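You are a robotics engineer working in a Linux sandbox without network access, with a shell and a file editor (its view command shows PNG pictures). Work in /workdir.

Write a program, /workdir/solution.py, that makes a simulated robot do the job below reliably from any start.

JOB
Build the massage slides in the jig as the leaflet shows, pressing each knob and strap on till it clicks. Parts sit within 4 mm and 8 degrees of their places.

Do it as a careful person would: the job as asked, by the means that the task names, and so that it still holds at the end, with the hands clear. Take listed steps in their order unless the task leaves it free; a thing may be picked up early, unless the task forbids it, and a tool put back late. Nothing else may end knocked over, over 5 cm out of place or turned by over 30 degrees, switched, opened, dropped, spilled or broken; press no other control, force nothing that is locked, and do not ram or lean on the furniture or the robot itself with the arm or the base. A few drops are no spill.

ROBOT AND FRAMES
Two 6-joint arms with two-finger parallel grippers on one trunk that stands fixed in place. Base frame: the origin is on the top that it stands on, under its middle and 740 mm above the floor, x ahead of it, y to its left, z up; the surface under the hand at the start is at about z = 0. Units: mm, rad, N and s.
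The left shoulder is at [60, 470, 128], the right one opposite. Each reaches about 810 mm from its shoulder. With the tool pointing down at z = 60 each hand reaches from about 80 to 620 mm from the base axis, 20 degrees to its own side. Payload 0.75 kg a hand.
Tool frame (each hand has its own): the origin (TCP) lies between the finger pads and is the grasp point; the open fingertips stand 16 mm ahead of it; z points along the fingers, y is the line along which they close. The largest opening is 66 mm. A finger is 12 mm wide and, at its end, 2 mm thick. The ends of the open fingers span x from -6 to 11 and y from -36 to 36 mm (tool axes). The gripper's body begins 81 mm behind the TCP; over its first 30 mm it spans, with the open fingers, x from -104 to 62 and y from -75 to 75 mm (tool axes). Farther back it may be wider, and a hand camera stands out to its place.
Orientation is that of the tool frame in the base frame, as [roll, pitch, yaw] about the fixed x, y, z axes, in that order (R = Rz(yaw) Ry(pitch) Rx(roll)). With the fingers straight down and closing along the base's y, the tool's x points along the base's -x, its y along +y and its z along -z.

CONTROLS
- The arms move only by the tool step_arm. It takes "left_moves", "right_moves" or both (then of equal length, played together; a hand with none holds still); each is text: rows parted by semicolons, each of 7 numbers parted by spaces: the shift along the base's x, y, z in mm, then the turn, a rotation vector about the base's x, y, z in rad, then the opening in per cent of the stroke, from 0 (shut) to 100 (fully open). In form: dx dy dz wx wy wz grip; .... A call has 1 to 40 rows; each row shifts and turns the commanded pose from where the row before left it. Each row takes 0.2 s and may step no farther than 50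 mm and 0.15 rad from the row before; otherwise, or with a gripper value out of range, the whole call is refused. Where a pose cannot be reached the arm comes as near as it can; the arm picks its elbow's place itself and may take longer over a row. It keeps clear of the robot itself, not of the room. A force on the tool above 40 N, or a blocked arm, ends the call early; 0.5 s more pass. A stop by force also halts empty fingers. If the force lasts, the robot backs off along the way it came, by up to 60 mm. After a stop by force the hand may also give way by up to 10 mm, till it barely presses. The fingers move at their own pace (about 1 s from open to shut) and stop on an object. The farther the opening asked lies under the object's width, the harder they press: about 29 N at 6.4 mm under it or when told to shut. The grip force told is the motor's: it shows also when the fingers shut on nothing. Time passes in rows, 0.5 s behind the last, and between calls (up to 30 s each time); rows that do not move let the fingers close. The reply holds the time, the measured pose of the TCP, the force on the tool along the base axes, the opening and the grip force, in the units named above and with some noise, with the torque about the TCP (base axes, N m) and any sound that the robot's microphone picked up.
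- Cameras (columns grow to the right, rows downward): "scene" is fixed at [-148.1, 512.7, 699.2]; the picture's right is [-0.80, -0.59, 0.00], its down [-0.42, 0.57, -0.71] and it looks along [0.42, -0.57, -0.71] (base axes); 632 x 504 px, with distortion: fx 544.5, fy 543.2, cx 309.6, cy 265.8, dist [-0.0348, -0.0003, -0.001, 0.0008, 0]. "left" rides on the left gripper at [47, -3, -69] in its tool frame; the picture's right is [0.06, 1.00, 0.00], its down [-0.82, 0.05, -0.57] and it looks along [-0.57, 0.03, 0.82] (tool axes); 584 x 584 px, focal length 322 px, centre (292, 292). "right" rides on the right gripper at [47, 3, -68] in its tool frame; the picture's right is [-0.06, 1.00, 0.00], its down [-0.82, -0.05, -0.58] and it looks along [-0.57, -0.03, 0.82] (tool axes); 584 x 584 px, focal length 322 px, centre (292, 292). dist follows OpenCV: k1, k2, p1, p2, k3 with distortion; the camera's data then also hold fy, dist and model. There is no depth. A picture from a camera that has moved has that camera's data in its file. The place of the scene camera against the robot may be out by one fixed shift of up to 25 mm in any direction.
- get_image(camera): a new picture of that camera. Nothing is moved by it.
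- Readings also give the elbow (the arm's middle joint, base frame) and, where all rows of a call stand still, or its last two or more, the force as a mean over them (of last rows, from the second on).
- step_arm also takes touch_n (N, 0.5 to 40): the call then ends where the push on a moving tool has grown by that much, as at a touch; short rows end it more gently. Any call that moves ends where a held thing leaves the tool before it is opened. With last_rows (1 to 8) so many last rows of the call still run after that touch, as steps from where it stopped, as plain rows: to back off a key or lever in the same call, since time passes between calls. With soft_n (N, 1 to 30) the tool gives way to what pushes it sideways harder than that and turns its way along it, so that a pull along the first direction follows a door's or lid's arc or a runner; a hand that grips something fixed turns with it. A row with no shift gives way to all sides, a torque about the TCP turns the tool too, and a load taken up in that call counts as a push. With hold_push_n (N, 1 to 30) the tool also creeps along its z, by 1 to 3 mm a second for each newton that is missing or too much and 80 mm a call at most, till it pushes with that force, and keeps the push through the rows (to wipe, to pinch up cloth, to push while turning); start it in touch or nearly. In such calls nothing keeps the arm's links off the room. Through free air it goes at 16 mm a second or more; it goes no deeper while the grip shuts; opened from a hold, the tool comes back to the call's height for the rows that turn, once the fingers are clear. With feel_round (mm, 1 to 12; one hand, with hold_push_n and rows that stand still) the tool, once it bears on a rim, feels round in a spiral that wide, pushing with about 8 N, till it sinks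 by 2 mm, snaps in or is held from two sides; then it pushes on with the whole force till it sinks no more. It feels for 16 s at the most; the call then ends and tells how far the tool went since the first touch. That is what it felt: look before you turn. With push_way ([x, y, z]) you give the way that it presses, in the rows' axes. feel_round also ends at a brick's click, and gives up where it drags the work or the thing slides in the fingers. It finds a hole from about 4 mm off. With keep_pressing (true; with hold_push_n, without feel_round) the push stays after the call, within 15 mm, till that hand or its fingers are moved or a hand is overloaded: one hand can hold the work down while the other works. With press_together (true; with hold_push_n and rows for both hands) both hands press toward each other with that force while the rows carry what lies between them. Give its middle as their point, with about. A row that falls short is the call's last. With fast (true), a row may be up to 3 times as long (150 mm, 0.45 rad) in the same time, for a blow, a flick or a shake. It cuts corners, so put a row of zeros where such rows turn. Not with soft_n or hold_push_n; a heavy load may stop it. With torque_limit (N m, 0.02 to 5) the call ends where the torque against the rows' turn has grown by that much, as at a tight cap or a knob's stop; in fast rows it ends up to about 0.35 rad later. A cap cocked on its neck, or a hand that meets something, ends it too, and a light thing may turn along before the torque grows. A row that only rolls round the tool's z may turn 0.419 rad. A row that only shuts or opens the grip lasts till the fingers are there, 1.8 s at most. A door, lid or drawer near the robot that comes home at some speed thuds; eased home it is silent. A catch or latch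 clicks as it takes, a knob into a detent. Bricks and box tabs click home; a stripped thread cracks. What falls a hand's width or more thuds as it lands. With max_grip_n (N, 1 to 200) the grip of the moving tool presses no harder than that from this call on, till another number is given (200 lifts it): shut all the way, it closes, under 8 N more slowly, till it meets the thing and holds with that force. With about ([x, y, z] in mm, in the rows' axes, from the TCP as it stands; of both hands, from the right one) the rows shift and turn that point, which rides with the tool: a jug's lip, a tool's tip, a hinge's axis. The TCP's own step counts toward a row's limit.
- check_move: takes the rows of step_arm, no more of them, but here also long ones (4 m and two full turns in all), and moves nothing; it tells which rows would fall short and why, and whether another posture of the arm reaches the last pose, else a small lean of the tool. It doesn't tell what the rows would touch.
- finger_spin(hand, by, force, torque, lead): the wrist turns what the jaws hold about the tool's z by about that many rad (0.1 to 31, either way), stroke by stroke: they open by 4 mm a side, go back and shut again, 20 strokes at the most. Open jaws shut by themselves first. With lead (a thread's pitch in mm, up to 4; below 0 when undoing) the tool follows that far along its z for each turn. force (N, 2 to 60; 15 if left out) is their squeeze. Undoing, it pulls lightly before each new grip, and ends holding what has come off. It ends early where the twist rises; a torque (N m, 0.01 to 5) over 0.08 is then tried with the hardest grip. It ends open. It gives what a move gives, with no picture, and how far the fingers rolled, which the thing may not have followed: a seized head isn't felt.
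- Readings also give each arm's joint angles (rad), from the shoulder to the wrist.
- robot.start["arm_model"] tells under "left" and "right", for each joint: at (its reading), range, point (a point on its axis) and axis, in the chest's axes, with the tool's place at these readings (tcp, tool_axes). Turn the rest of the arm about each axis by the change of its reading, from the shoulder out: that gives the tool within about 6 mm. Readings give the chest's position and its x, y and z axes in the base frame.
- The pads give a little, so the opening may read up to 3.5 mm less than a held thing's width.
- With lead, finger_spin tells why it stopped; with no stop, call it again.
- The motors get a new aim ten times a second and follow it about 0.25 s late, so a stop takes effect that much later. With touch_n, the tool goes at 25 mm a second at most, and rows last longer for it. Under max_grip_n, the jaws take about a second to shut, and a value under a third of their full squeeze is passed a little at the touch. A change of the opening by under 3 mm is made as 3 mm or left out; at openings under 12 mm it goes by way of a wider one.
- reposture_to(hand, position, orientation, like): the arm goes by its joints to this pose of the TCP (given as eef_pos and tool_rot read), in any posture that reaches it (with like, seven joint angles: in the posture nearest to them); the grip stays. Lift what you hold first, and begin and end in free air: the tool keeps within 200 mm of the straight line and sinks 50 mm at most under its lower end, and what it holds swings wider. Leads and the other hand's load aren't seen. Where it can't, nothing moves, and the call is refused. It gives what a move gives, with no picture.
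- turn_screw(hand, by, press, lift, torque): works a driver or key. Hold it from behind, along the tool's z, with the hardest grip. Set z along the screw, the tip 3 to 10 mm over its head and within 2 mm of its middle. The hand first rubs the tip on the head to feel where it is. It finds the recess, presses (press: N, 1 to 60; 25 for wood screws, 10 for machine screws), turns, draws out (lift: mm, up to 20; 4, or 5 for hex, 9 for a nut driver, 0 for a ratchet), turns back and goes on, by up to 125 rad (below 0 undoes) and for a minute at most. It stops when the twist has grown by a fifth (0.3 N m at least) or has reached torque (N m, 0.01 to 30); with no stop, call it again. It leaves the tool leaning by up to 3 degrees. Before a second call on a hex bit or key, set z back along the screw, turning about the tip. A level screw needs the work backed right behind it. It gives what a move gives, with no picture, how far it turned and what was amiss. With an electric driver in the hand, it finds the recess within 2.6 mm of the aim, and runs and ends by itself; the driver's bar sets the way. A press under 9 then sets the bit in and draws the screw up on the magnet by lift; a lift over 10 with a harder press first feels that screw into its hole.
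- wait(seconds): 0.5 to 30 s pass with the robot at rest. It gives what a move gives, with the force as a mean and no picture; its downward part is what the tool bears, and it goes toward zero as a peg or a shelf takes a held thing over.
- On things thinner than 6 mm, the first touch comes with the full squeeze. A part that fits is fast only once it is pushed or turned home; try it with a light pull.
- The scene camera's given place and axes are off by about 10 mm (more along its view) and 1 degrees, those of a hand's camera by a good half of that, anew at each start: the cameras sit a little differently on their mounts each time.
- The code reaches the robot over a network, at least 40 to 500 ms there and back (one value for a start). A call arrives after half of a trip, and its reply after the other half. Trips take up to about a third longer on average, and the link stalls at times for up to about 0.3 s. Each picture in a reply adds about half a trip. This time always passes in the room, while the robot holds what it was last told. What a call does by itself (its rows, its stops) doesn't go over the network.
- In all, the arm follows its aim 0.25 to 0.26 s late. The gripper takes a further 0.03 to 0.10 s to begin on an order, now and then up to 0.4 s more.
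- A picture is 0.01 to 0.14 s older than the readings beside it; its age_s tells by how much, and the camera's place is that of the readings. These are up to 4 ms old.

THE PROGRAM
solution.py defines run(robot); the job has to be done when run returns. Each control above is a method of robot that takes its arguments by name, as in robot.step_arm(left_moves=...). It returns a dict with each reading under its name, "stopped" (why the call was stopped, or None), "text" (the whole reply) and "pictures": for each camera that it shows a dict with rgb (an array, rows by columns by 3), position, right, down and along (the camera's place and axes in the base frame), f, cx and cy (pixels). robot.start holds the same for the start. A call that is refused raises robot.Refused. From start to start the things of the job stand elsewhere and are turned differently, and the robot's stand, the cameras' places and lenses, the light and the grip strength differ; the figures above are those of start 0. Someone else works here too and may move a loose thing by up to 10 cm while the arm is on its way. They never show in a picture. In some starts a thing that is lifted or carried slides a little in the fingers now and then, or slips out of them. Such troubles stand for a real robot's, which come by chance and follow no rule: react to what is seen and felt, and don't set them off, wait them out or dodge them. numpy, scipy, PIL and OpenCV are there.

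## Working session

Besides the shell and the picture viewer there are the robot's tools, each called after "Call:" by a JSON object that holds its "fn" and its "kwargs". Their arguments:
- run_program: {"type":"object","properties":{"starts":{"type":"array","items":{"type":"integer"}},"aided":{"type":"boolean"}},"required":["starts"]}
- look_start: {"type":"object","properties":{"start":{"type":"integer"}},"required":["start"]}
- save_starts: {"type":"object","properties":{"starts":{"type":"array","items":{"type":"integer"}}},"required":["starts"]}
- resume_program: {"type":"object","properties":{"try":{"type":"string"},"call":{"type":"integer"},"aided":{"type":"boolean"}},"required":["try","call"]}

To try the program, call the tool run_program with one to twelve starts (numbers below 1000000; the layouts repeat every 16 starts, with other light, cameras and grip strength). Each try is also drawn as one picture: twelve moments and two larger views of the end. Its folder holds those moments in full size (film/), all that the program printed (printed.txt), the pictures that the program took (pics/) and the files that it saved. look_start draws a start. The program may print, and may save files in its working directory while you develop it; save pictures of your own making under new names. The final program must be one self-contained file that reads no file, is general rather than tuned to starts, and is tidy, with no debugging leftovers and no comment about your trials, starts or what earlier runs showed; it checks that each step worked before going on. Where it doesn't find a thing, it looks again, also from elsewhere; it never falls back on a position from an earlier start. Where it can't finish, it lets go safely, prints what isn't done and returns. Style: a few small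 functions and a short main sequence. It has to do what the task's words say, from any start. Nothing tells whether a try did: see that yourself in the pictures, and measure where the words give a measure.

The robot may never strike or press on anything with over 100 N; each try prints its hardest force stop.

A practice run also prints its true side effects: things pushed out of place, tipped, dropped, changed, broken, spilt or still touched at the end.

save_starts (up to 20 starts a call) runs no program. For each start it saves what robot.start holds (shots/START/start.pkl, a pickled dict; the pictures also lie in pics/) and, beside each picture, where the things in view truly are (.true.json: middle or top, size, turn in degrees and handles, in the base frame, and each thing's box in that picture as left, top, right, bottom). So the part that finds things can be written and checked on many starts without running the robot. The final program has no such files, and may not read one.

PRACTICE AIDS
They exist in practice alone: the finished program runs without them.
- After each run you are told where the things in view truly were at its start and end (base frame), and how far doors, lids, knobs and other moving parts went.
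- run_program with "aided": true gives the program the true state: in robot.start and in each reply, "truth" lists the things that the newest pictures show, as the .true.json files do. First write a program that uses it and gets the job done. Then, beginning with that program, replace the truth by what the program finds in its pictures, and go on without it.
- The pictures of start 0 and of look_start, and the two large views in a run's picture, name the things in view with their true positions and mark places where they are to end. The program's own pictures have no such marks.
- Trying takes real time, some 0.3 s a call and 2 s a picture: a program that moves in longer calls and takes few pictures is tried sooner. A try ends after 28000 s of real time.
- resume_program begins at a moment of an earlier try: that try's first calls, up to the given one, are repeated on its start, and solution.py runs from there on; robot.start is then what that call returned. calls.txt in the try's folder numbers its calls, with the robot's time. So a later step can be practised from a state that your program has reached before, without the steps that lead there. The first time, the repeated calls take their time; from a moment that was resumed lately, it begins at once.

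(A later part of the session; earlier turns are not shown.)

```bash
cd /workdir; ls; cat build.sh; wc -l src/*; cat src/kin.py src/vis.py
```

```text
build.sh
kin.py
pics
runs
shots
solution.py
src
start0
tmp
#!/bin/bash
# usage: build.sh part1 part2 ...
cd /workdir; for p in "$@"; do cat src/$p.py; done > solution.py; python3 -c "import ast;ast.parse(open('/workdir/solution.py').read())"
  171 src/arm.py
   43 src/calib.py
   29 src/dbg.py
   64 src/exp1.py
   23 src/exp2.py
   19 src/exp3.py
   97 src/kin.py
  120 src/kinds.py
   86 src/models.py
   61 src/plan.py
  193 src/vis.py
   94 src/world.py
 1000 total
from collections import namedtuple
from itertools import product

import cv2
import numpy as np
from scipy import ndimage, optimize
from scipy.spatial.transform import Rotation

# ---------------------------------------------------------------- geometry (all of it also takes stacks of poses)

X, Y, Z = range(3)


def rot(axis, angle):
    R = np.zeros(np.shape(angle) + (3, 3))
    i, j = (axis + 1) % 3, (axis + 2) % 3
    R[..., axis, axis] = 1
    R[..., i, i] = R[..., j, j] = np.cos(angle)
    R[..., j, i], R[..., i, j] = np.sin(angle), -np.sin(angle)
    return R


def turn(vec):
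    return Rotation.from_rotvec(vec).as_matrix()


def turn_of(R):
    return Rotation.from_matrix(R).as_rotvec()


def frame(p=(0, 0, 0), R=np.eye(3)):
    T = np.zeros(np.broadcast_shapes(np.shape(p)[:-1], np.shape(R)[:-2]) + (4, 4))
    T[..., :3, :3], T[..., :3, 3], T[..., 3, 3] = R, p, 1
    return T


def inv(T):
    return np.linalg.inv(T)


def apply(T, pts):
    return np.asarray(pts, float) @ np.swapaxes(T[..., :3, :3], -1, -2) + (T[:3, 3] if T.ndim == 2 else T[..., None, :3, 3])


def nudge(x):
    return frame(x[..., :3], turn(x[..., 3:]))


def gap(A, B):
    """The shift and turn that lead from pose A to pose B, in A's axes."""
    D = inv(A) @ B
    return np.concatenate([D[..., :3, 3], turn_of(D[..., :3, :3])], -1)


def raised(T, height):
    return frame((0, 0, height)) @ T


def yaw_of(T):
    return np.arctan2(T[..., 1, 0], T[..., 0, 0])


def norm(v):
    return np.linalg.norm(v, axis=-1)


def tool_down(yaw, lean=0.0):
    """Fingers down; the camera looks toward `yaw`; a positive lean swings it toward the vertical."""
    return rot(Z, yaw) @ rot(Y, lean) @ np.diag([-1.0, 1.0, -1.0])


# ---------------------------------------------------------------- arm kinematics

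UPPER_ARM, FOREARM, HAND = 305.9, 300.0, 199.7
SHOULDER = {'left': np.array([60.0, 470.0, 128.0]), 'right': np.array([60.0, -470.0, 128.0])}
WRIST_TO_TOOL = np.array([[0, 0, 1.0], [0, 1.0, 0], [-1.0, 0, 0]])


def forward(side, q):
    """Tool pose for joints (waist, upper-arm rise, elbow bend, forearm roll, wrist bend, wrist roll)."""
    upper = rot(Z, q[..., 0]) @ rot(Y, -q[..., 1])
    fore = upper @ rot(Y, q[..., 2])
    hand = fore @ rot(X, q[..., 3]) @ rot(Y, q[..., 4]) @ rot(X, q[..., 5])
    return frame(SHOULDER[side] + UPPER_ARM * upper[..., 0] + FOREARM * fore[..., 0] + HAND * hand[..., 0],
                 hand @ WRIST_TO_TOOL)


def inverse(side, T):
    """Joints for a tool pose, with the elbow up; for a pose that is too far, those of the straight arm."""
    hand = T[..., :3, :3] @ WRIST_TO_TOOL.T
    d = T[..., :3, 3] - HAND * hand[..., 0] - SHOULDER[side]
    c = np.clip((norm(d) ** 2 - UPPER_ARM ** 2 - FOREARM ** 2) / (2 * UPPER_ARM * FOREARM), -1, 1)
    waist, bend = np.arctan2(d[..., 1], d[..., 0]), np.arccos(c)
    rise = np.arctan2(d[..., 2], norm(d[..., :2])) + np.arctan2(FOREARM * np.sin(bend), UPPER_ARM + FOREARM * c)
    W = rot(Y, rise - bend) @ rot(Z, -waist) @ hand
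    return np.stack([waist, rise, bend, np.arctan2(W[..., 1, 0], -W[..., 2, 0]),
                     np.arccos(np.clip(W[..., 0, 0], -1, 1)), np.arctan2(W[..., 0, 1], W[..., 0, 2])], -1)


# ---------------------------------------------------------------- pictures and model fitting

BRIGHT, DARK, WARM = (1 / 3, 1 / 3, 1 / 3), (-1 / 3, -1 / 3, -1 / 3), (1, 0, -1)
ANY_CHANGE = np.eye(3) - 0.2
TONES = {       # conditions on a pixel's shares of red, green and blue and on its brightness
    'tan': lambda r, g, b, v: [(r - b - 0.27) / 0.1, (g - 0.75) / 0.08, (r - g - 0.05) / 0.05],
    'dark': lambda r, g, b, v: [(85 - v) / 20, (0.35 - abs(r - b)) / 0.1],
    'red': lambda r, g, b, v: [(r - g - 0.6) / 0.2, (0.25 - g + b) / 0.1],
    'green': lambda r, g, b, v: [(g - r - 0.3) / 0.15],
    'white': lambda r, g, b, v: [(0.03 - b + r) / 0.04, (0.2 - r + b) / 0.05, (v - 120) / 25],
    'tray': lambda r, g, b, v: [(b - r - 0.06) / 0.04, (0.4 - b + r) / 0.1, (v - 75) / 15, (175 - v) / 15]}
Fit = namedtuple('Fit', 'pose share count weight shot')


class Shot:
    """A hand camera's picture, balanced so that the table looks grey, with the camera's pose in the base frame."""

    def __init__(self, pic, arm, q):
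        self.arm, self.q, self.opening, self.raw = arm, q, arm.opening, pic['rgb']
        self.f, self.centre = pic['f'], np.array([pic['cx'], pic['cy']]) - 0.5
        self.develop()

    def develop(self):
        """Apply what is known by now about the arm and its camera."""
        self.tool = self.arm.true_pose(self.q)
        self.pose = self.tool @ self.arm.mount
        self.free = np.ones(self.raw.shape[:2], np.uint8)
        for s in (-1, 1):
            corners = self.pixels(self.tool, finger_points(self.opening, s)).astype(np.int32)
            cv2.fillConvexPoly(self.free, cv2.convexHull(corners), 0)
        self.free = cv2.erode(self.free, np.ones((7, 7), np.uint8), borderValue=0)
        self.rgb = self.raw / np.float32(self.arm.white)
        self.rgb *= 185 / np.percentile(self.rgb[self.free > 0][::7].mean(1), 80)

    def tone(self, name):
        """How far each pixel is of that tone, from -1 to 1; 0 where the fingers are in the way."""
        rgb = cv2.GaussianBlur(self.rgb, (0, 0), 1.0)
        v = rgb.mean(2)
        return (np.clip(np.min(TONES[name](*np.moveaxis(rgb, 2, 0) / (v + 8), v), 0), -1, 1) * self.free).astype(np.float32)

    def pixels(self, T, pts):
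        """Pixels of points given in the frame T."""
        p = apply(inv(self.pose) @ T, pts)
        return np.clip(p[..., :2] / np.maximum(p[..., 2:], 1.0) * self.f + self.centre, -3e3, 3e3)

    def at(self, image, uv, border=cv2.BORDER_REPLICATE):
        uv = uv.astype(np.float32)
        return cv2.remap(image, uv[..., 0], uv[..., 1], cv2.INTER_LINEAR, borderMode=border)

    def sees(self, uv):
        u, v = np.moveaxis(np.rint(uv).astype(int).clip(0, np.array(self.free.shape[::-1]) - 1), -1, 0)
        return self.free[v, u] > 0

    def on_plane(self, uv, z):
        ray = self.pose[:3, :3] @ np.r_[(np.asarray(uv) - self.centre) / self.f, 1]
        return self.pose[:3, 3] + ray * (z - self.pose[2, 3]) / min(ray[2], -1e-3)

    def from_above(self, image, z, xs, ys):
        """The image as it would lie on the level z, on a grid of x (rows) and y (columns)."""
        pts = np.stack(np.broadcast_arrays(xs[:, None], ys[None], z), -1)
        return self.at(image, self.pixels(np.eye(4), pts), cv2.BORDER_CONSTANT)


class Solid:
    """A closed surface, given as a grid of points that wraps round in both directions."""

    def __init__(self, grid, spacing=2.5):
        self.grid = g = np.asarray(grid, float)
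        self.quads = np.stack([g, np.roll(g, -1, 0), np.roll(g, (-1, -1), (0, 1)), np.roll(g, -1, 1)], 2)
        self.normals = np.cross(self.quads[:, :, 2] - self.quads[:, :, 0], self.quads[:, :, 3] - self.quads[:, :, 1])
        self.spacing = spacing

    def mask(self, shot, T):
        mask = np.zeros(shot.free.shape, np.uint8)
        for quad in (shot.pixels(T, self.quads[norm(self.normals) > 1e-6]) * 8).astype(np.int32):
            cv2.fillConvexPoly(mask, quad, 1, shift=3)
        return mask

    def contour(self, shot, T):
        """Points and tangents of the outline as seen, running so that the inside is on the first side."""
        eye = (inv(T) @ shot.pose)[:3, 3]
        front = ((eye - self.quads.mean(2)) * self.normals).sum(2) > 1e-9
        a, b = [], []
        for axis in (0, 1):
            edge = front != np.roll(front, 1, axis)
            a.append(self.grid[edge])
            b.append(np.roll(self.grid, -1, 1 - axis)[edge])
        a, b = np.vstack(a), np.vstack(b)
        pts, tangents = along_segments(a, b, self.spacing)
        uv, normal = image_normals(shot, T, pts, tangents)
        mask = self.mask(shot, T)
        first, second = (shot.at(mask, (uv + s * normal)[None])[0] > 0 for s in (-2, 2))
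        keep = first != second
        return pts[keep], (tangents * np.where(first, 1, -1)[:, None])[keep]


def along_segments(a, b, spacing):
    count = np.ceil(np.linalg.norm(b - a, axis=1) / spacing - 0.05).astype(int)
    i = np.repeat(np.arange(len(a)), count)
    t = (np.arange(len(i)) - np.repeat(np.cumsum(count) - count, count) + 0.5) / count[i]
    d = (b - a)[i]
    return a[i] + t[:, None] * d, d / np.linalg.norm(d, axis=1)[:, None]


def along_loop(loop, spacing):
    return along_segments(loop, np.roll(loop, -1, 0), spacing)


def image_normals(shot, T, pts, tangents):
    """Pixels and unit normals; the normals point outward for a loop that runs anticlockwise as seen."""
    uv = shot.pixels(T, pts)
    d = shot.pixels(T, pts + 0.1 * tangents) - uv
    return uv, np.c_[-d[:, 1], d[:, 0]] / (np.linalg.norm(d, axis=1)[:, None] + 1e-9)


def find_marks(shot, T, pts, tangents, weights, is_line, reach):
    """Look across each model point for a dark line, or for an edge where the weighted colour falls outward.

    With a matrix of weights, any change of colour counts as an edge."""
    uv, normal = image_normals(shot, T, pts, tangents)
    seen = shot.sees(uv - 3 * normal) & shot.sees(uv + 3 * normal)
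    pts, uv, normal = pts[seen], uv[seen], normal[seen]
    if not len(pts):
        return pts, uv, normal, np.zeros(0, bool)
    step = np.arange(-reach - 4, reach + 4.1, 0.5)
    line = uv[:, None] + step[None, :, None] * normal[:, None]
    side = (normal[:, ::-1] * [1, -1])[:, None]
    rgb = sum(shot.at(shot.rgb, line + k * side) for k in (-1, 0, 1)) / 3
    level = ndimage.maximum_filter1d(rgb.mean(2), 11, axis=1) + 10
    slope = ndimage.gaussian_filter1d(rgb @ np.float32(weights), 2.0, axis=1, order=2 if is_line else 1)
    signal = (norm(slope) if slope.ndim == 3 else slope if is_line else -slope) / level
    weak = 0.0015 if is_line else 0.008
    signal = (signal * shot.sees(line))[:, 7:-7]
    i = np.clip((signal * (1 - 0.4 * (step[7:-7] / reach) ** 2)).argmax(1), 1, signal.shape[1] - 2)
    rows = np.arange(len(pts))
    for _ in range(2):
        i = np.clip(i + np.sign(signal[rows, i + 1] - signal[rows, i - 1]).astype(int)
                    * (np.maximum(signal[rows, i + 1], signal[rows, i - 1]) > signal[rows, i]), 1, signal.shape[1] - 2)
    a, b, c = (signal[rows, i + k] for k in (-1, 0, 1))
    shift = step[7:-7][i] + 0.25 * np.clip((a - c) / np.minimum(a - 2 * b + c, -1e-9), -1, 1)
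    return pts, uv + shift[:, None] * normal, normal, (b >= a) & (b >= c) & (b > weak)


def fit(shot, T, marks, leeway, reaches, axes=np.eye(3)):
    """Refine the pose T of a model. `leeway` holds the spread allowed in shift along and turn about `axes`.

    Gives the pose, the share of the visible marks that agree with it, how many do, and how firmly they fix it."""
    start = T
    root = np.kron(np.eye(2), T[:3, :3].T @ axes) / leeway
    stiff = root @ root.T
    for reach in reaches:
        found = [find_marks(shot, T, *m, reach) for m in marks(shot, T) if len(m[0])]
        if sum(f[3].sum() for f in found) < 6:
            return Fit(start, 0.0, 0, None, shot)
        pts, goal, normal, ok = (np.concatenate(x) for x in zip(*found))
        for scale in reach * np.array([0.6, 0.35, 0.2, 0.15]):
            C = inv(shot.pose) @ T
            p = apply(C, pts)
            miss = ((goal - shot.pixels(T, pts)) * normal).sum(1)
            g = np.c_[normal, -(normal * p[:, :2]).sum(1) / p[:, 2]] * shot.f / p[:, 2:] @ C[:3, :3]
            J = np.c_[g, np.cross(pts, g)]
            w = ok / (1 + (miss / (scale + 0.2)) ** 2) ** 2 / (1 + reach / 4) ** 2
            weight = J.T @ (w[:, None] * J) + stiff
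            T = T @ nudge(np.linalg.solve(weight, J.T @ (w * miss) - stiff @ gap(start, T)))
    good = ok & (abs(miss) < np.maximum(1.2, 0.7 * shot.f / p[:, 2]))
    return Fit(T, good.mean(), int(good.sum()), weight, shot)


def search(shots, probes, near, spread, yaws, cell, count=1):
    """Slide and turn a pattern over the table. `probes` holds (tone, points on one level, weight).

    Gives the best few (score, pose); a pattern that is wholly in view and right scores 1."""
    half = int(max(norm(pts[:, :2]).max() for _, pts, _ in probes) / cell) + 1
    steps = cell * np.arange(-half - spread // cell, half + spread // cell + 1)
    tones = {name: [np.dstack([s.tone(name), s.free]) for s in shots] for name in {p[0] for p in probes}}
    views = [sum(s.from_above(tone, pts[0, 2], near[0] + steps, near[1] + steps) for s, tone in zip(shots, tones[name]))
             for name, pts, _ in probes]
    views = [view[..., 0] / np.maximum(view[..., 1], 1) for view in views]
    scores = np.zeros((len(yaws), len(steps) - 2 * half, len(steps) - 2 * half), np.float32)
    for (k, yaw), (view, (_, pts, weight)) in product(enumerate(yaws), zip(views, probes)):
        kernel = np.zeros((2 * half + 1,) * 2, np.float32)
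        np.add.at(kernel, tuple((np.rint(pts @ rot(Z, yaw).T / cell).astype(int) + half).T[:2]), weight / len(pts))
        scores[k] += cv2.matchTemplate(view, kernel, cv2.TM_CCORR)
    scores /= sum(abs(p[2]) for p in probes)
    best, found = scores.max(0), []
    for _ in range(count):
        i, j = np.unravel_index(best.argmax(), best.shape)
        place = (near[0] + steps[half + i], near[1] + steps[half + j], 0)
        found.append((float(best[i, j]), frame(place, rot(Z, yaws[scores[:, i, j].argmax()]))))
        best[np.hypot(*np.ogrid[-i:len(best) - i, -j:len(best) - j]) < half] = -1
    return found
```

```bash
cd /workdir; cat src/models.py src/arm.py src/kinds.py
```

```text
# ---------------------------------------------------------------- the parts

MIRROR = {'right': 1, 'left': -1}

# A right sole, seen from above with the toe toward +y; its origin lies in its top face.
SOLE_HEIGHT = 22.0
PEGS = [(0, -94.5, 'red'), (0, -58.5, 'green'), (-4, -24.5, 'white'), (4, 8.5, 'green'),
        (-17, 42.5, 'red'), (17, 42.5, 'green'), (-16, 83.5, 'red'), (18, 79.5, 'white')]
RING_RADIUS = {'red': 13.86, 'green': 11.6, 'white': 9.86}
SLOT_X, SLOT_Y, SLOT_HALF = 36.45, 40.5, (2.47, 20.45)
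SEAM = np.array([
    (0, -118.5), (9.9, -117.9), (19, -113.9), (24.8, -105.9), (28, -96.4), (28.9, -86.5), (28.2, -76.5),
    (27.2, -66.6), (26.5, -56.6), (26.1, -46.6), (27.1, -36.7), (28.3, -26.8), (29.7, -16.9), (32, -7.2),
    (34.9, 2.4), (37.9, 11.9), (41, 21.4), (42.6, 31.3), (42.9, 41.2), (43.1, 51.2), (42.6, 61.2), (41.4, 71.1),
    (39.4, 80.9), (36.3, 90.4), (31.5, 99.2), (25.2, 106.9), (17.3, 112.9), (8, 116.4), (-1.9, 117.4),
    (-11.9, 116.8), (-21.3, 113.6), (-29.3, 107.7), (-35.3, 99.7), (-39.3, 90.6), (-41.7, 80.9), (-42.9, 71),
    (-43.4, 61), (-43.2, 51), (-42.8, 41), (-42.1, 31.1), (-40.2, 21.3), (-36.9, 11.9), (-33.6, 2.5), (-30.3, -7),
    (-27.9, -16.7), (-26.6, -26.6), (-25.8, -36.5), (-25.1, -46.5), (-25.6, -56.5), (-26.7, -66.4),
    (-27.9, -76.3), (-28.4, -86.3), (-27.7, -96.3), (-24.7, -105.8), (-19, -113.8), (-9.9, -117.8)])


def sole_loop(foot, grow=0.0, z=0.0):
    """The printed seam of a sole, anticlockwise, moved outward by `grow`."""
    p = (SEAM * [MIRROR[foot], 1])[::MIRROR[foot]]
    d = np.roll(p, -1, 0) - np.roll(p, 1, 0)
    p = p + grow * d[:, ::-1] * [1, -1] / np.linalg.norm(d, axis=1)[:, None]
    return np.c_[p, np.full(len(p), z)]


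def box_loop(x, y, half, z=0.0):
    return np.array([(x + a * half[0], y + b * half[1], z) for a, b in ((-1, -1), (1, -1), (1, 1), (-1, 1))])


def circle(x, y, radius, count=28):
    a = np.arange(count) * 2 * np.pi / count
    return (np.c_[x + radius * np.cos(a), y + radius * np.sin(a), 0 * a], np.c_[-np.sin(a), np.cos(a), 0 * a])


def joined(parts):
    return tuple(np.vstack(x) for x in zip(*parts))


def moved(pts, x=0.0, y=0.0, z=0.0):
    return np.asarray(pts, float) + (x, y, z)


# The jig; its origin lies in the middle of the board's top, and its axes are those of the soles in it.
JIG_HEIGHT, JIG_HALF, POCKET_X = 10.0, (124.6, 134.0), 55.4
RIMS = [Solid([moved(sole_loop(foot, grow, z), POCKET_X * MIRROR[foot])
               for grow, z in ((4.2, 0), (4.2, 6.6), (10.2, 6.6), (10.2, 0))], 5) for foot in MIRROR]


def both_pockets(grow, z):
    return np.vstack([moved(sole_loop(foot, grow, z), POCKET_X * MIRROR[foot]) for foot in MIRROR])


JIG_PROBES = [('dark', both_pockets(7.2, 15), 2), ('dark', both_pockets(-8, 10), -1), ('tan', both_pockets(-12, 10), 1),
              ('tan', along_loop(box_loop(0, 0, (140, 150)), 10)[0], -1)]


def far_side(shot, T, pts, tangents):
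    far = np.cross(pts - (inv(T) @ shot.pose)[:3, 3], tangents)[:, 2] > 0
    return pts[far], tangents[far]


def jig_marks(shot, T):
    board = far_side(shot, T, *along_loop(box_loop(0, -0.6, JIG_HALF), 8))
    return [(*rim.contour(shot, T), DARK, False) for rim in RIMS] + [(*board, WARM, False)]


# The leaflet stands on its lower edge and leans back; its origin lies under the middle of that edge.
LEAFLET_FACE = frame(R=rot(X, np.radians(60)))
LEAFLET_PROBES = [('tan', apply(LEAFLET_FACE, [(x + dx, up, 0) for x in xs for dx in dxs]), weight)
                  for up, xs, dxs, weight in ((70, (-150, -50, 50, 150), (-25, -10, 10, 25), 1),
                                              (200, (-150, -50, 50, 150), (-25, -10, 10, 25), 1),
                                              (70, (-200, -100, 0, 100, 200, -250, 250), (0,), -0.8),
                                              (200, (-200, -100, 0, 100, 200, -250, 250), (0,), -0.8),
                                              (140, (-150, -50, 50, 150), (-25, 0, 25), -0.4))]


def leaflet_marks(shot, T):
    a = [(x, 14, 0) for x in range(-200, 201, 100)] + [(-200, up, 0) for up in (14, 144, 275)]
    b = [(x, 275, 0) for x in range(-200, 201, 100)] + [(200, up, 0) for up in (14, 144, 275)]
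    return [(*along_segments(apply(LEAFLET_FACE, a), apply(LEAFLET_FACE, b), 8), BRIGHT, True)]


# ---------------------------------------------------------------- the arms

FULL_OPENING = 66.0
JOINT_LOW = np.array([-2.9, 0.25, 0.3, -2.9, 0.3, -2.93])
JOINT_HIGH = np.array([2.9, 3.0, 2.8, 2.9, 2.1, 2.93])


class Trouble(Exception):
    """A step did not work."""


def pose_in(reply, side):
    roll, pitch, yaw = reply[side + '_tool_rot']
    return frame(reply[side + '_eef_pos'], rot(Z, yaw) @ rot(Y, pitch) @ rot(X, roll))


def camera_in(pic):
    u, _, v = np.linalg.svd(np.array([pic['right'], pic['down'], pic['along']]).T)
    return frame(pic['position'], u @ v)


def finger_points(opening, s):
    """Corners of one finger in the tool frame: its tip first, then points along its long edges."""
    p = np.array([(8.1, 0, 16), (-1.7, 0, 16), (8.1, 1.5, 16), (-15.9, 3.9, -24), (14, 15.1, -14),
                  (-24, 6, -47), (19, 5.5, -40), (20, 29, -44), (-24, 60, -47), (17, 45, -30)], float)
    return (p + [0, opening / 2, 0]) * [1, s, 1]


def finger_marks(opening):
    edges = []
    for s in (-1, 1):
        near, far, outer, far_base, outer_base = finger_points(opening, s)[:5]
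        a, b = np.array([far_base, far, outer]), np.array([far, near, outer + 0.6 * (outer_base - outer)])
        edges.append(along_segments(*(b, a)[::s], 1.0))
    return lambda shot, T: [(*joined(edges), DARK, False)]


class Arm:
    """One arm. Poses given to it and taken from it are true ones: the errors of its readings are allowed for."""

    def __init__(self, robot, side):
        self.robot, self.side = robot, side
        self.errors = np.zeros(12)      # six joint offsets, then a shift and turn of the tool
        self.sag = np.zeros(6)          # how far the joints rest from where resting_band expects them
        self.sightings, self.white, self.grip, self.heard = [], np.ones(3), FULL_OPENING, ''
        self.read(robot.start)
        self.aim = self.q.copy()
        self.mount = self.stated_mount = inv(pose_in(robot.start, side)) @ camera_in(robot.start['pictures'][side])

    def read(self, reply):
        self.q = inverse(self.side, pose_in(reply, self.side))
        self.opening = reply[self.side + '_grip_width']
        self.force = np.array(reply[self.side + '_contact_force'])

    def true_pose(self, q, errors=None):
        errors = self.errors if errors is None else errors
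        return forward(self.side, q + errors[:6]) @ nudge(errors[6:])

    @property
    def pose(self):
        return self.true_pose(self.q)

    def joints(self, T):
        """Joint readings that put the tool at T."""
        return inverse(self.side, T @ inv(nudge(self.errors[6:]))) - self.errors[:6]

    def slack(self, T):
        """How far the joints stay from their limits at T; below 0 it is out of reach."""
        q = self.joints(T)
        return np.minimum(q - JOINT_LOW, JOINT_HIGH - q).min(-1)

    def resting_band(self, q):
        """Middle and half width of the range in which each joint comes to rest, counted from its aim."""
        lever = (UPPER_ARM * np.cos(q[1]) + FOREARM * np.cos(q[1] - q[2])) / 1000
        middle = np.array([0, 0.003 - 0.055 * lever, 0.006, 0, -0.001, 0])
        half = np.array([0.003, 0.005 + 0.023 * lever, 0.006, 0.002, 0.004, 0.002])
        return middle + self.sag, half

    def send(self, aims, hold=1, **options):
        """Command a series of joint aims, by rows that keep within the robot's limits. False if it was stopped."""
        grip = 100 * self.grip / FULL_OPENING
        rows, last = [], self.aim
        for aim in aims:
            a, b = forward(self.side, last), forward(self.side, aim)
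            n = int(max(norm(b[:3, 3] - a[:3, 3]) / 30, abs(aim - last).sum() / 0.14, abs(aim - last)[:3].sum() / 0.07)) + 1
            for b in forward(self.side, np.linspace(last, aim, n + 1)[1:]):
                rows.append([*(b[:3, 3] - a[:3, 3]), *turn_of(b[:3, :3] @ a[:3, :3].T), grip])
                a = b
            last = aim
        rows += [[0] * 6 + [grip]] * hold
        self.aim, self.heard = last, ''
        for i in range(0, len(rows), 40):
            text = '; '.join(' '.join('%.6f' % v for v in row) for row in rows[i:i + 40])
            reply = self.robot.step_arm(**{self.side + '_moves': text}, **options)
            self.read(reply)
            self.heard += reply['text']
            if reply['stopped'] or 'out of reach' in reply['text']:
                self.aim = self.q.copy()
                return False
        return True

    def follow(self, path, hold=1, **options):
        """Run through joint positions, aiming past each by what gravity and friction will hold back."""
        aims, last, aim = [], self.q, self.aim
        for q in path:
            middle, half = self.resting_band(q)
            way = np.where(abs(q - last) > 0.0007, np.sign(q - last), 0)
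            aim = np.where(way != 0, q - middle + way * half, np.clip(aim, q - middle - half, q - middle + half))
            aims.append(aim)
            last = q
        done = self.send(aims, hold, **options)
        if done:
            self.sag += 0.8 * np.where(way != 0, self.q - last, 0).clip(-0.02, 0.02)
        return done

    def line(self, A, B, step=20):
        """Joint positions on the straight way from A to B."""
        shift, swing = B[:3, 3] - A[:3, 3], turn_of(B[:3, :3] @ A[:3, :3].T)
        t = np.linspace(0, 1, int(max(norm(shift) / step, norm(swing) / 0.1)) + 2)[1:, None]
        return self.joints(frame(A[:3, 3] + shift * t, turn(swing * t) @ A[:3, :3]))

    def arc(self, A, B):
        """Joint positions on an even way of the joints from A to B, with the tool kept from dipping."""
        a, b = self.joints(A), self.joints(B)
        q = np.linspace(a, b, int(max(abs(b - a).sum() / 0.13, abs(b - a)[:3].sum() / 0.06)) + 2)[1:]
        T = self.true_pose(q)
        T[:, 2, 3] = np.linspace(A[2, 3], B[2, 3], len(q) + 1)[1:]
        return np.where(self.slack(T)[:, None] > 0, self.joints(T), q)

    def miss(self, T):
        return norm(self.pose[:3, 3] - T[:3, 3])

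    def run(self, path, within):
        """Follow a path through free air and settle at its end."""
        goal = self.true_pose(path[-1])
        if (path[-1] < JOINT_LOW - 0.08).any() or (path[-1] > JOINT_HIGH + 0.08).any():
            raise Trouble('the %s arm cannot reach its goal' % self.side)
        for _ in range(7):
            if not self.follow(path):
                raise Trouble('the %s arm was stopped' % self.side)
            if self.miss(goal) <= within:
                return
            path = path[-1:]

    def move(self, T, within=4.0):
        self.run(self.line(self.pose, T), within)

    def set_grip(self, opening, **options):
        self.grip = float(np.clip(opening, 0, FULL_OPENING))
        self.send([], hold=4, **options)

    def look(self):
        pic = self.robot.get_image(camera=self.side)['pictures'][self.side]
        return Shot(pic, self, inverse(self.side, camera_in(pic) @ inv(self.stated_mount)))

    def learn_camera(self, shots):
        """Find where the camera sits against the open fingers, and what the table's colour looks like to it."""
        pixels = np.vstack([s.raw[:200:4, ::4].reshape(-1, 3) for s in shots]).astype(float)
        level = pixels.mean(1)
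        table = (np.ptp(pixels, axis=1) < 0.3 * level) & (level > 0.75 * np.percentile(level, 90))
        self.white = np.median(pixels[table], 0) / 180
        shot = shots[0]
        shot.rgb, shot.free[3:-3, 3:-3] = np.max([s.rgb for s in shots], 0), 1
        found = fit(shot, shot.tool, finger_marks(shot.opening), [10] * 3 + [0.008] * 3, (60, 45, 45, 30, 20, 10, 5, 3, 2))
        if found.share < 0.7:
            raise Trouble('the %s camera does not show its fingers' % self.side)
        self.mount = inv(found.pose) @ shot.pose
        for shot in shots:
            shot.develop()


# A Rest is a way in which a loose part lies on a level: its pose there, the pattern that it shows, the turns to try.
# A Grip is a tool pose in the part's frame, with the width held, the opening to come with, and a cost.
Rest = namedtuple('Rest', 'pose probes yaws')
Grip = namedtuple('Grip', 'pose width opening cost')
Kind = namedtuple('Kind', 'name marks rests bounds symmetries grips balls cell')


def turns(count, span=2 * np.pi):
    return np.arange(count) * span / count


def fingertips_at(point, R):
    return frame(point, R) @ frame((-2.5, 0, -16))


def sole_kind(foot):
    slots = joined([along_loop(box_loop(s * SLOT_X, SLOT_Y, SLOT_HALF), 2.5) for s in (-1, 1)])
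    rings = joined([circle(x * MIRROR[foot], y, RING_RADIUS[colour]) for x, y, colour in PEGS])
    lines = joined([along_loop(sole_loop(foot), 3), rings])
    edge = along_loop(sole_loop(foot, 2.7, -1), 3)

    def marks(shot, T, rough=False):
        if rough:
            return [(*far_side(shot, T, *edge), WARM, False), (*slots, DARK, False)]
        return [(*lines, BRIGHT, True), (*slots, DARK, False)]

    probes = [('tan', sole_loop(foot, -4), 2), ('tan', sole_loop(foot, 14), -2), ('tan', slots[0] * (0.97, 1, 1), -0.5),
              ('tan', rings[0], 0.5)]
    grips = [Grip(fingertips_at((0.5 * MIRROR[foot], -42, -12 + 5 * abs(lean)), tool_down(way * np.pi / 2, lean)),
                  57.5, FULL_OPENING, 6 * abs(lean) + 0.5 * (way < 0)) for way in (1, -1) for lean in (0, -0.25, -0.5)]
    balls = [(x, y, -10, r) for x, y, r in ((0, -105, 16), (-18, -85, 13), (18, -85, 13), (0, -30, 13), (-33, 25, 13),
                                            (33, 25, 13), (-33, 75, 13), (33, 75, 13), (0, 108, 13))]
    rest = Rest(frame((0, 0, SOLE_HEIGHT)), [(t, moved(p, z=SOLE_HEIGHT), w) for t, p, w in probes], turns(72))
    return Kind(foot + ' sole', marks, [rest], ((-46, -121, -22), (46, 121, 0)), frame()[None], grips, balls, 4)


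def knob_kind(colour, radius, height):
    dome = np.linspace(0, np.pi / 2, 5)
    profile = [(0, 0), (radius, 0), *zip(radius * np.cos(dome) ** 1.1, height * (0.63 + 0.37 * np.sin(dome) ** 1.1))]
    solid = Solid([moved(circle(0, 0, r, 20)[0], z=z) for r, z in profile], 1.5)
    probes = [(colour, moved(circle(0, 0, 0.5 * radius)[0], z=0.8 * height), 1),
              (colour, moved(circle(0, 0, radius + 8)[0], z=0.5 * height), -1)]
    grips = [Grip(fingertips_at((0, 0, 2.5 + 5 * abs(lean)), tool_down(0, lean)), 2 * radius, 2 * radius + 16,
                  12 * lean ** 2) for lean in (0, -0.2, -0.4, -0.55)]
    return Kind(colour + ' knob', lambda shot, T, rough=False: [(*solid.contour(shot, T), ANY_CHANGE, False)],
                [Rest(frame(), probes, [0])], ((-radius + 1, -radius + 1, 0), (radius - 1, radius - 1, height)),
                frame(R=rot(Z, turns(24))), grips, [(0, 0, height / 2, radius)], 2)


# A strap as it stands in a sole: its tabs reach down from the origin, which lies in the sole's top face.
TAB_LENGTH, STRAP_HALF, STRAP_TOP = 13.0, 25.8, 56.0
ARCH = np.array([(37.3, 0), (37.0, 12.9), (36.0, 23.0), (34.1, 31.3), (31.4, 37.8), (28.2, 43.1), (24.4, 47.0),
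                 (20.3, 49.9), (15.3, 52.0), (9.1, 53.3), (0, 53.7)])
ARCH = np.vstack([ARCH, ARCH[-2::-1] * (-1, 1)])


def strap_kind():
    d = np.gradient(ARCH, axis=0)
    outward = d[:, ::-1] * (1, -1) / norm(d)[:, None]
    tab = [(36.5, z, 1, 0, thick, wide) for z, thick, wide in ((-13, 0, 0), (-13, 1.6, 19), (-11.5, 1.9, 19.35), (0, 1.9, 19.35))]
    cuts = (tab + [(*p, *n, 2.3, STRAP_HALF) for p, n in zip(ARCH, outward)]
            + [(-x, z, -1, 0, thick, wide) for x, z, _, _, thick, wide in tab[::-1]])
    solid = Solid([[(x + i * thick * nx, j * wide, z + i * thick * nz) for i, j in ((1, 1), (1, -1), (-1, -1), (-1, 1))]
                   for x, z, nx, nz, thick, wide in cuts])

    def wall(grow, y):
        p = np.vstack([ARCH + grow * outward] + [[(s * (36.5 + grow), z)] for s in (-1, 1) for z in (-10, -4, 6)])
        return np.insert(p, 1, y, axis=1)

    def across(x, z, half):
        return np.array([(s * x, y, z) for s in (-1, 1) for y in np.linspace(-half, half, 7)])

    lying = frame((0, 22, STRAP_HALF), rot(X, np.pi / 2))
    standing = frame((0, 0, TAB_LENGTH))
    mouth = np.array([(x, 0, z) for x in (-15, 0, 15) for z in (-25, -10, 5, 20)])
    shows = [(lying, [(wall(0, y), 1) for y in (-20, 0, 22)] + [(wall(16, y), -0.8) for y in (-26, 26)]
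              + [(moved(mouth, y=y), -0.5) for y in (-26, 26)], turns(36)),
             (standing, [(across(x, z, 20), 1) for x, z in ((36, -6), (36, 25), (22, 50), (7, 54))]
              + [(along_loop(box_loop(0, 0, (55, 42), z), 10)[0], -1.5) for z in (-13, 50)], turns(18, np.pi))]
    rests = [Rest(T, [('dark', apply(T, p), w) for p, w in probes], yaws) for T, probes, yaws in shows]

    grips = [Grip(fingertips_at((0, 0, 44 + 5 * abs(lean)), tool_down(0, lean)), 2 * STRAP_HALF, FULL_OPENING,
                  12 * lean ** 2) for lean in (0, -0.2, -0.4)]
    edge_on = rot(X, -np.pi / 2)
    for i, way, lean in product((1, 3, 6, 10, 14, 17, 19), (1, -1), (0, -0.35, -0.7)):
        along = np.arctan2(-d[i, 1] * way, d[i, 0] * way)
        grips.append(Grip(fingertips_at((ARCH[i, 0], 11, ARCH[i, 1]), edge_on @ tool_down(along, lean)), 4.6, 30, 1))
    for side, (yaw, lean) in product((-1, 1), ((np.pi / 2, -0.9), (np.pi / 2, -0.75), (-np.pi / 2, 0.6), (-np.pi / 2, 0.75))):
        grips.append(Grip(fingertips_at((37.1 * side, 11, 2), edge_on @ tool_down(yaw, lean)), 4.6, 24, 1))
    balls = [(x, y, z, 12) for x, z in ((-33, -1), (33, -1), (-23, 40), (23, 40)) for y in (-14, 14)]
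    return Kind('strap', lambda shot, T, rough=False: [(*solid.contour(shot, T), DARK, False)], rests,
                ((-40, -26, -TAB_LENGTH), (40, 26, STRAP_TOP)), frame(R=rot(Z, turns(2))), grips, balls, 3)


SOLES = {foot: sole_kind(foot) for foot in MIRROR}
KNOBS = {'red': knob_kind('red', 11.8, 16.3), 'green': knob_kind('green', 9.85, 14.6), 'white': knob_kind('white', 8.05, 14.0)}
STRAP = strap_kind()
TRAY_FLOOR, TRAY_HALF = 4.0, (104, 56)
TRAY_PROBES = [('tray', along_loop(box_loop(0, 0, np.add(TRAY_HALF, grow), TRAY_FLOOR), 6)[0], weight)
               for grow, weight in ((-9, 1), (9, -1))]


def refit(shot, kind, T, shift=8.0):
    """The pose of a resting part that is thought to lie about at T."""
    reach = float(np.clip(shift * shot.f / norm(shot.pose[:3, 3] - T[:3, 3]), 4, 25))
    spin = 1e-4 if len(kind.symmetries) > 2 else 0.1
    T = fit(shot, T, lambda s, P: kind.marks(s, P, True), (shift, shift, 1.5, 1e-3, 1e-3, spin), (reach, reach, reach / 2, 4)).pose
    return fit(shot, T, kind.marks, (shift, shift, 3, spin / 5, spin / 5, spin), (4, 3, 2))


def spot(shot, kind, near, spread, level=0.0, count=1):
    """Fits of the parts of a kind that a picture shows around a place."""
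    found = []
    for rest in kind.rests:
        probes = [(tone, moved(pts, z=level), weight) for tone, pts, weight in rest.probes]
        found += [refit(shot, kind, raised(T, level) @ rest.pose)
                  for score, T in search([shot], probes, near, spread, rest.yaws, kind.cell, count) if score > 0.4]
    return sorted((f for f in found if f.share > 0.7), key=lambda f: -f.count * f.share)
```

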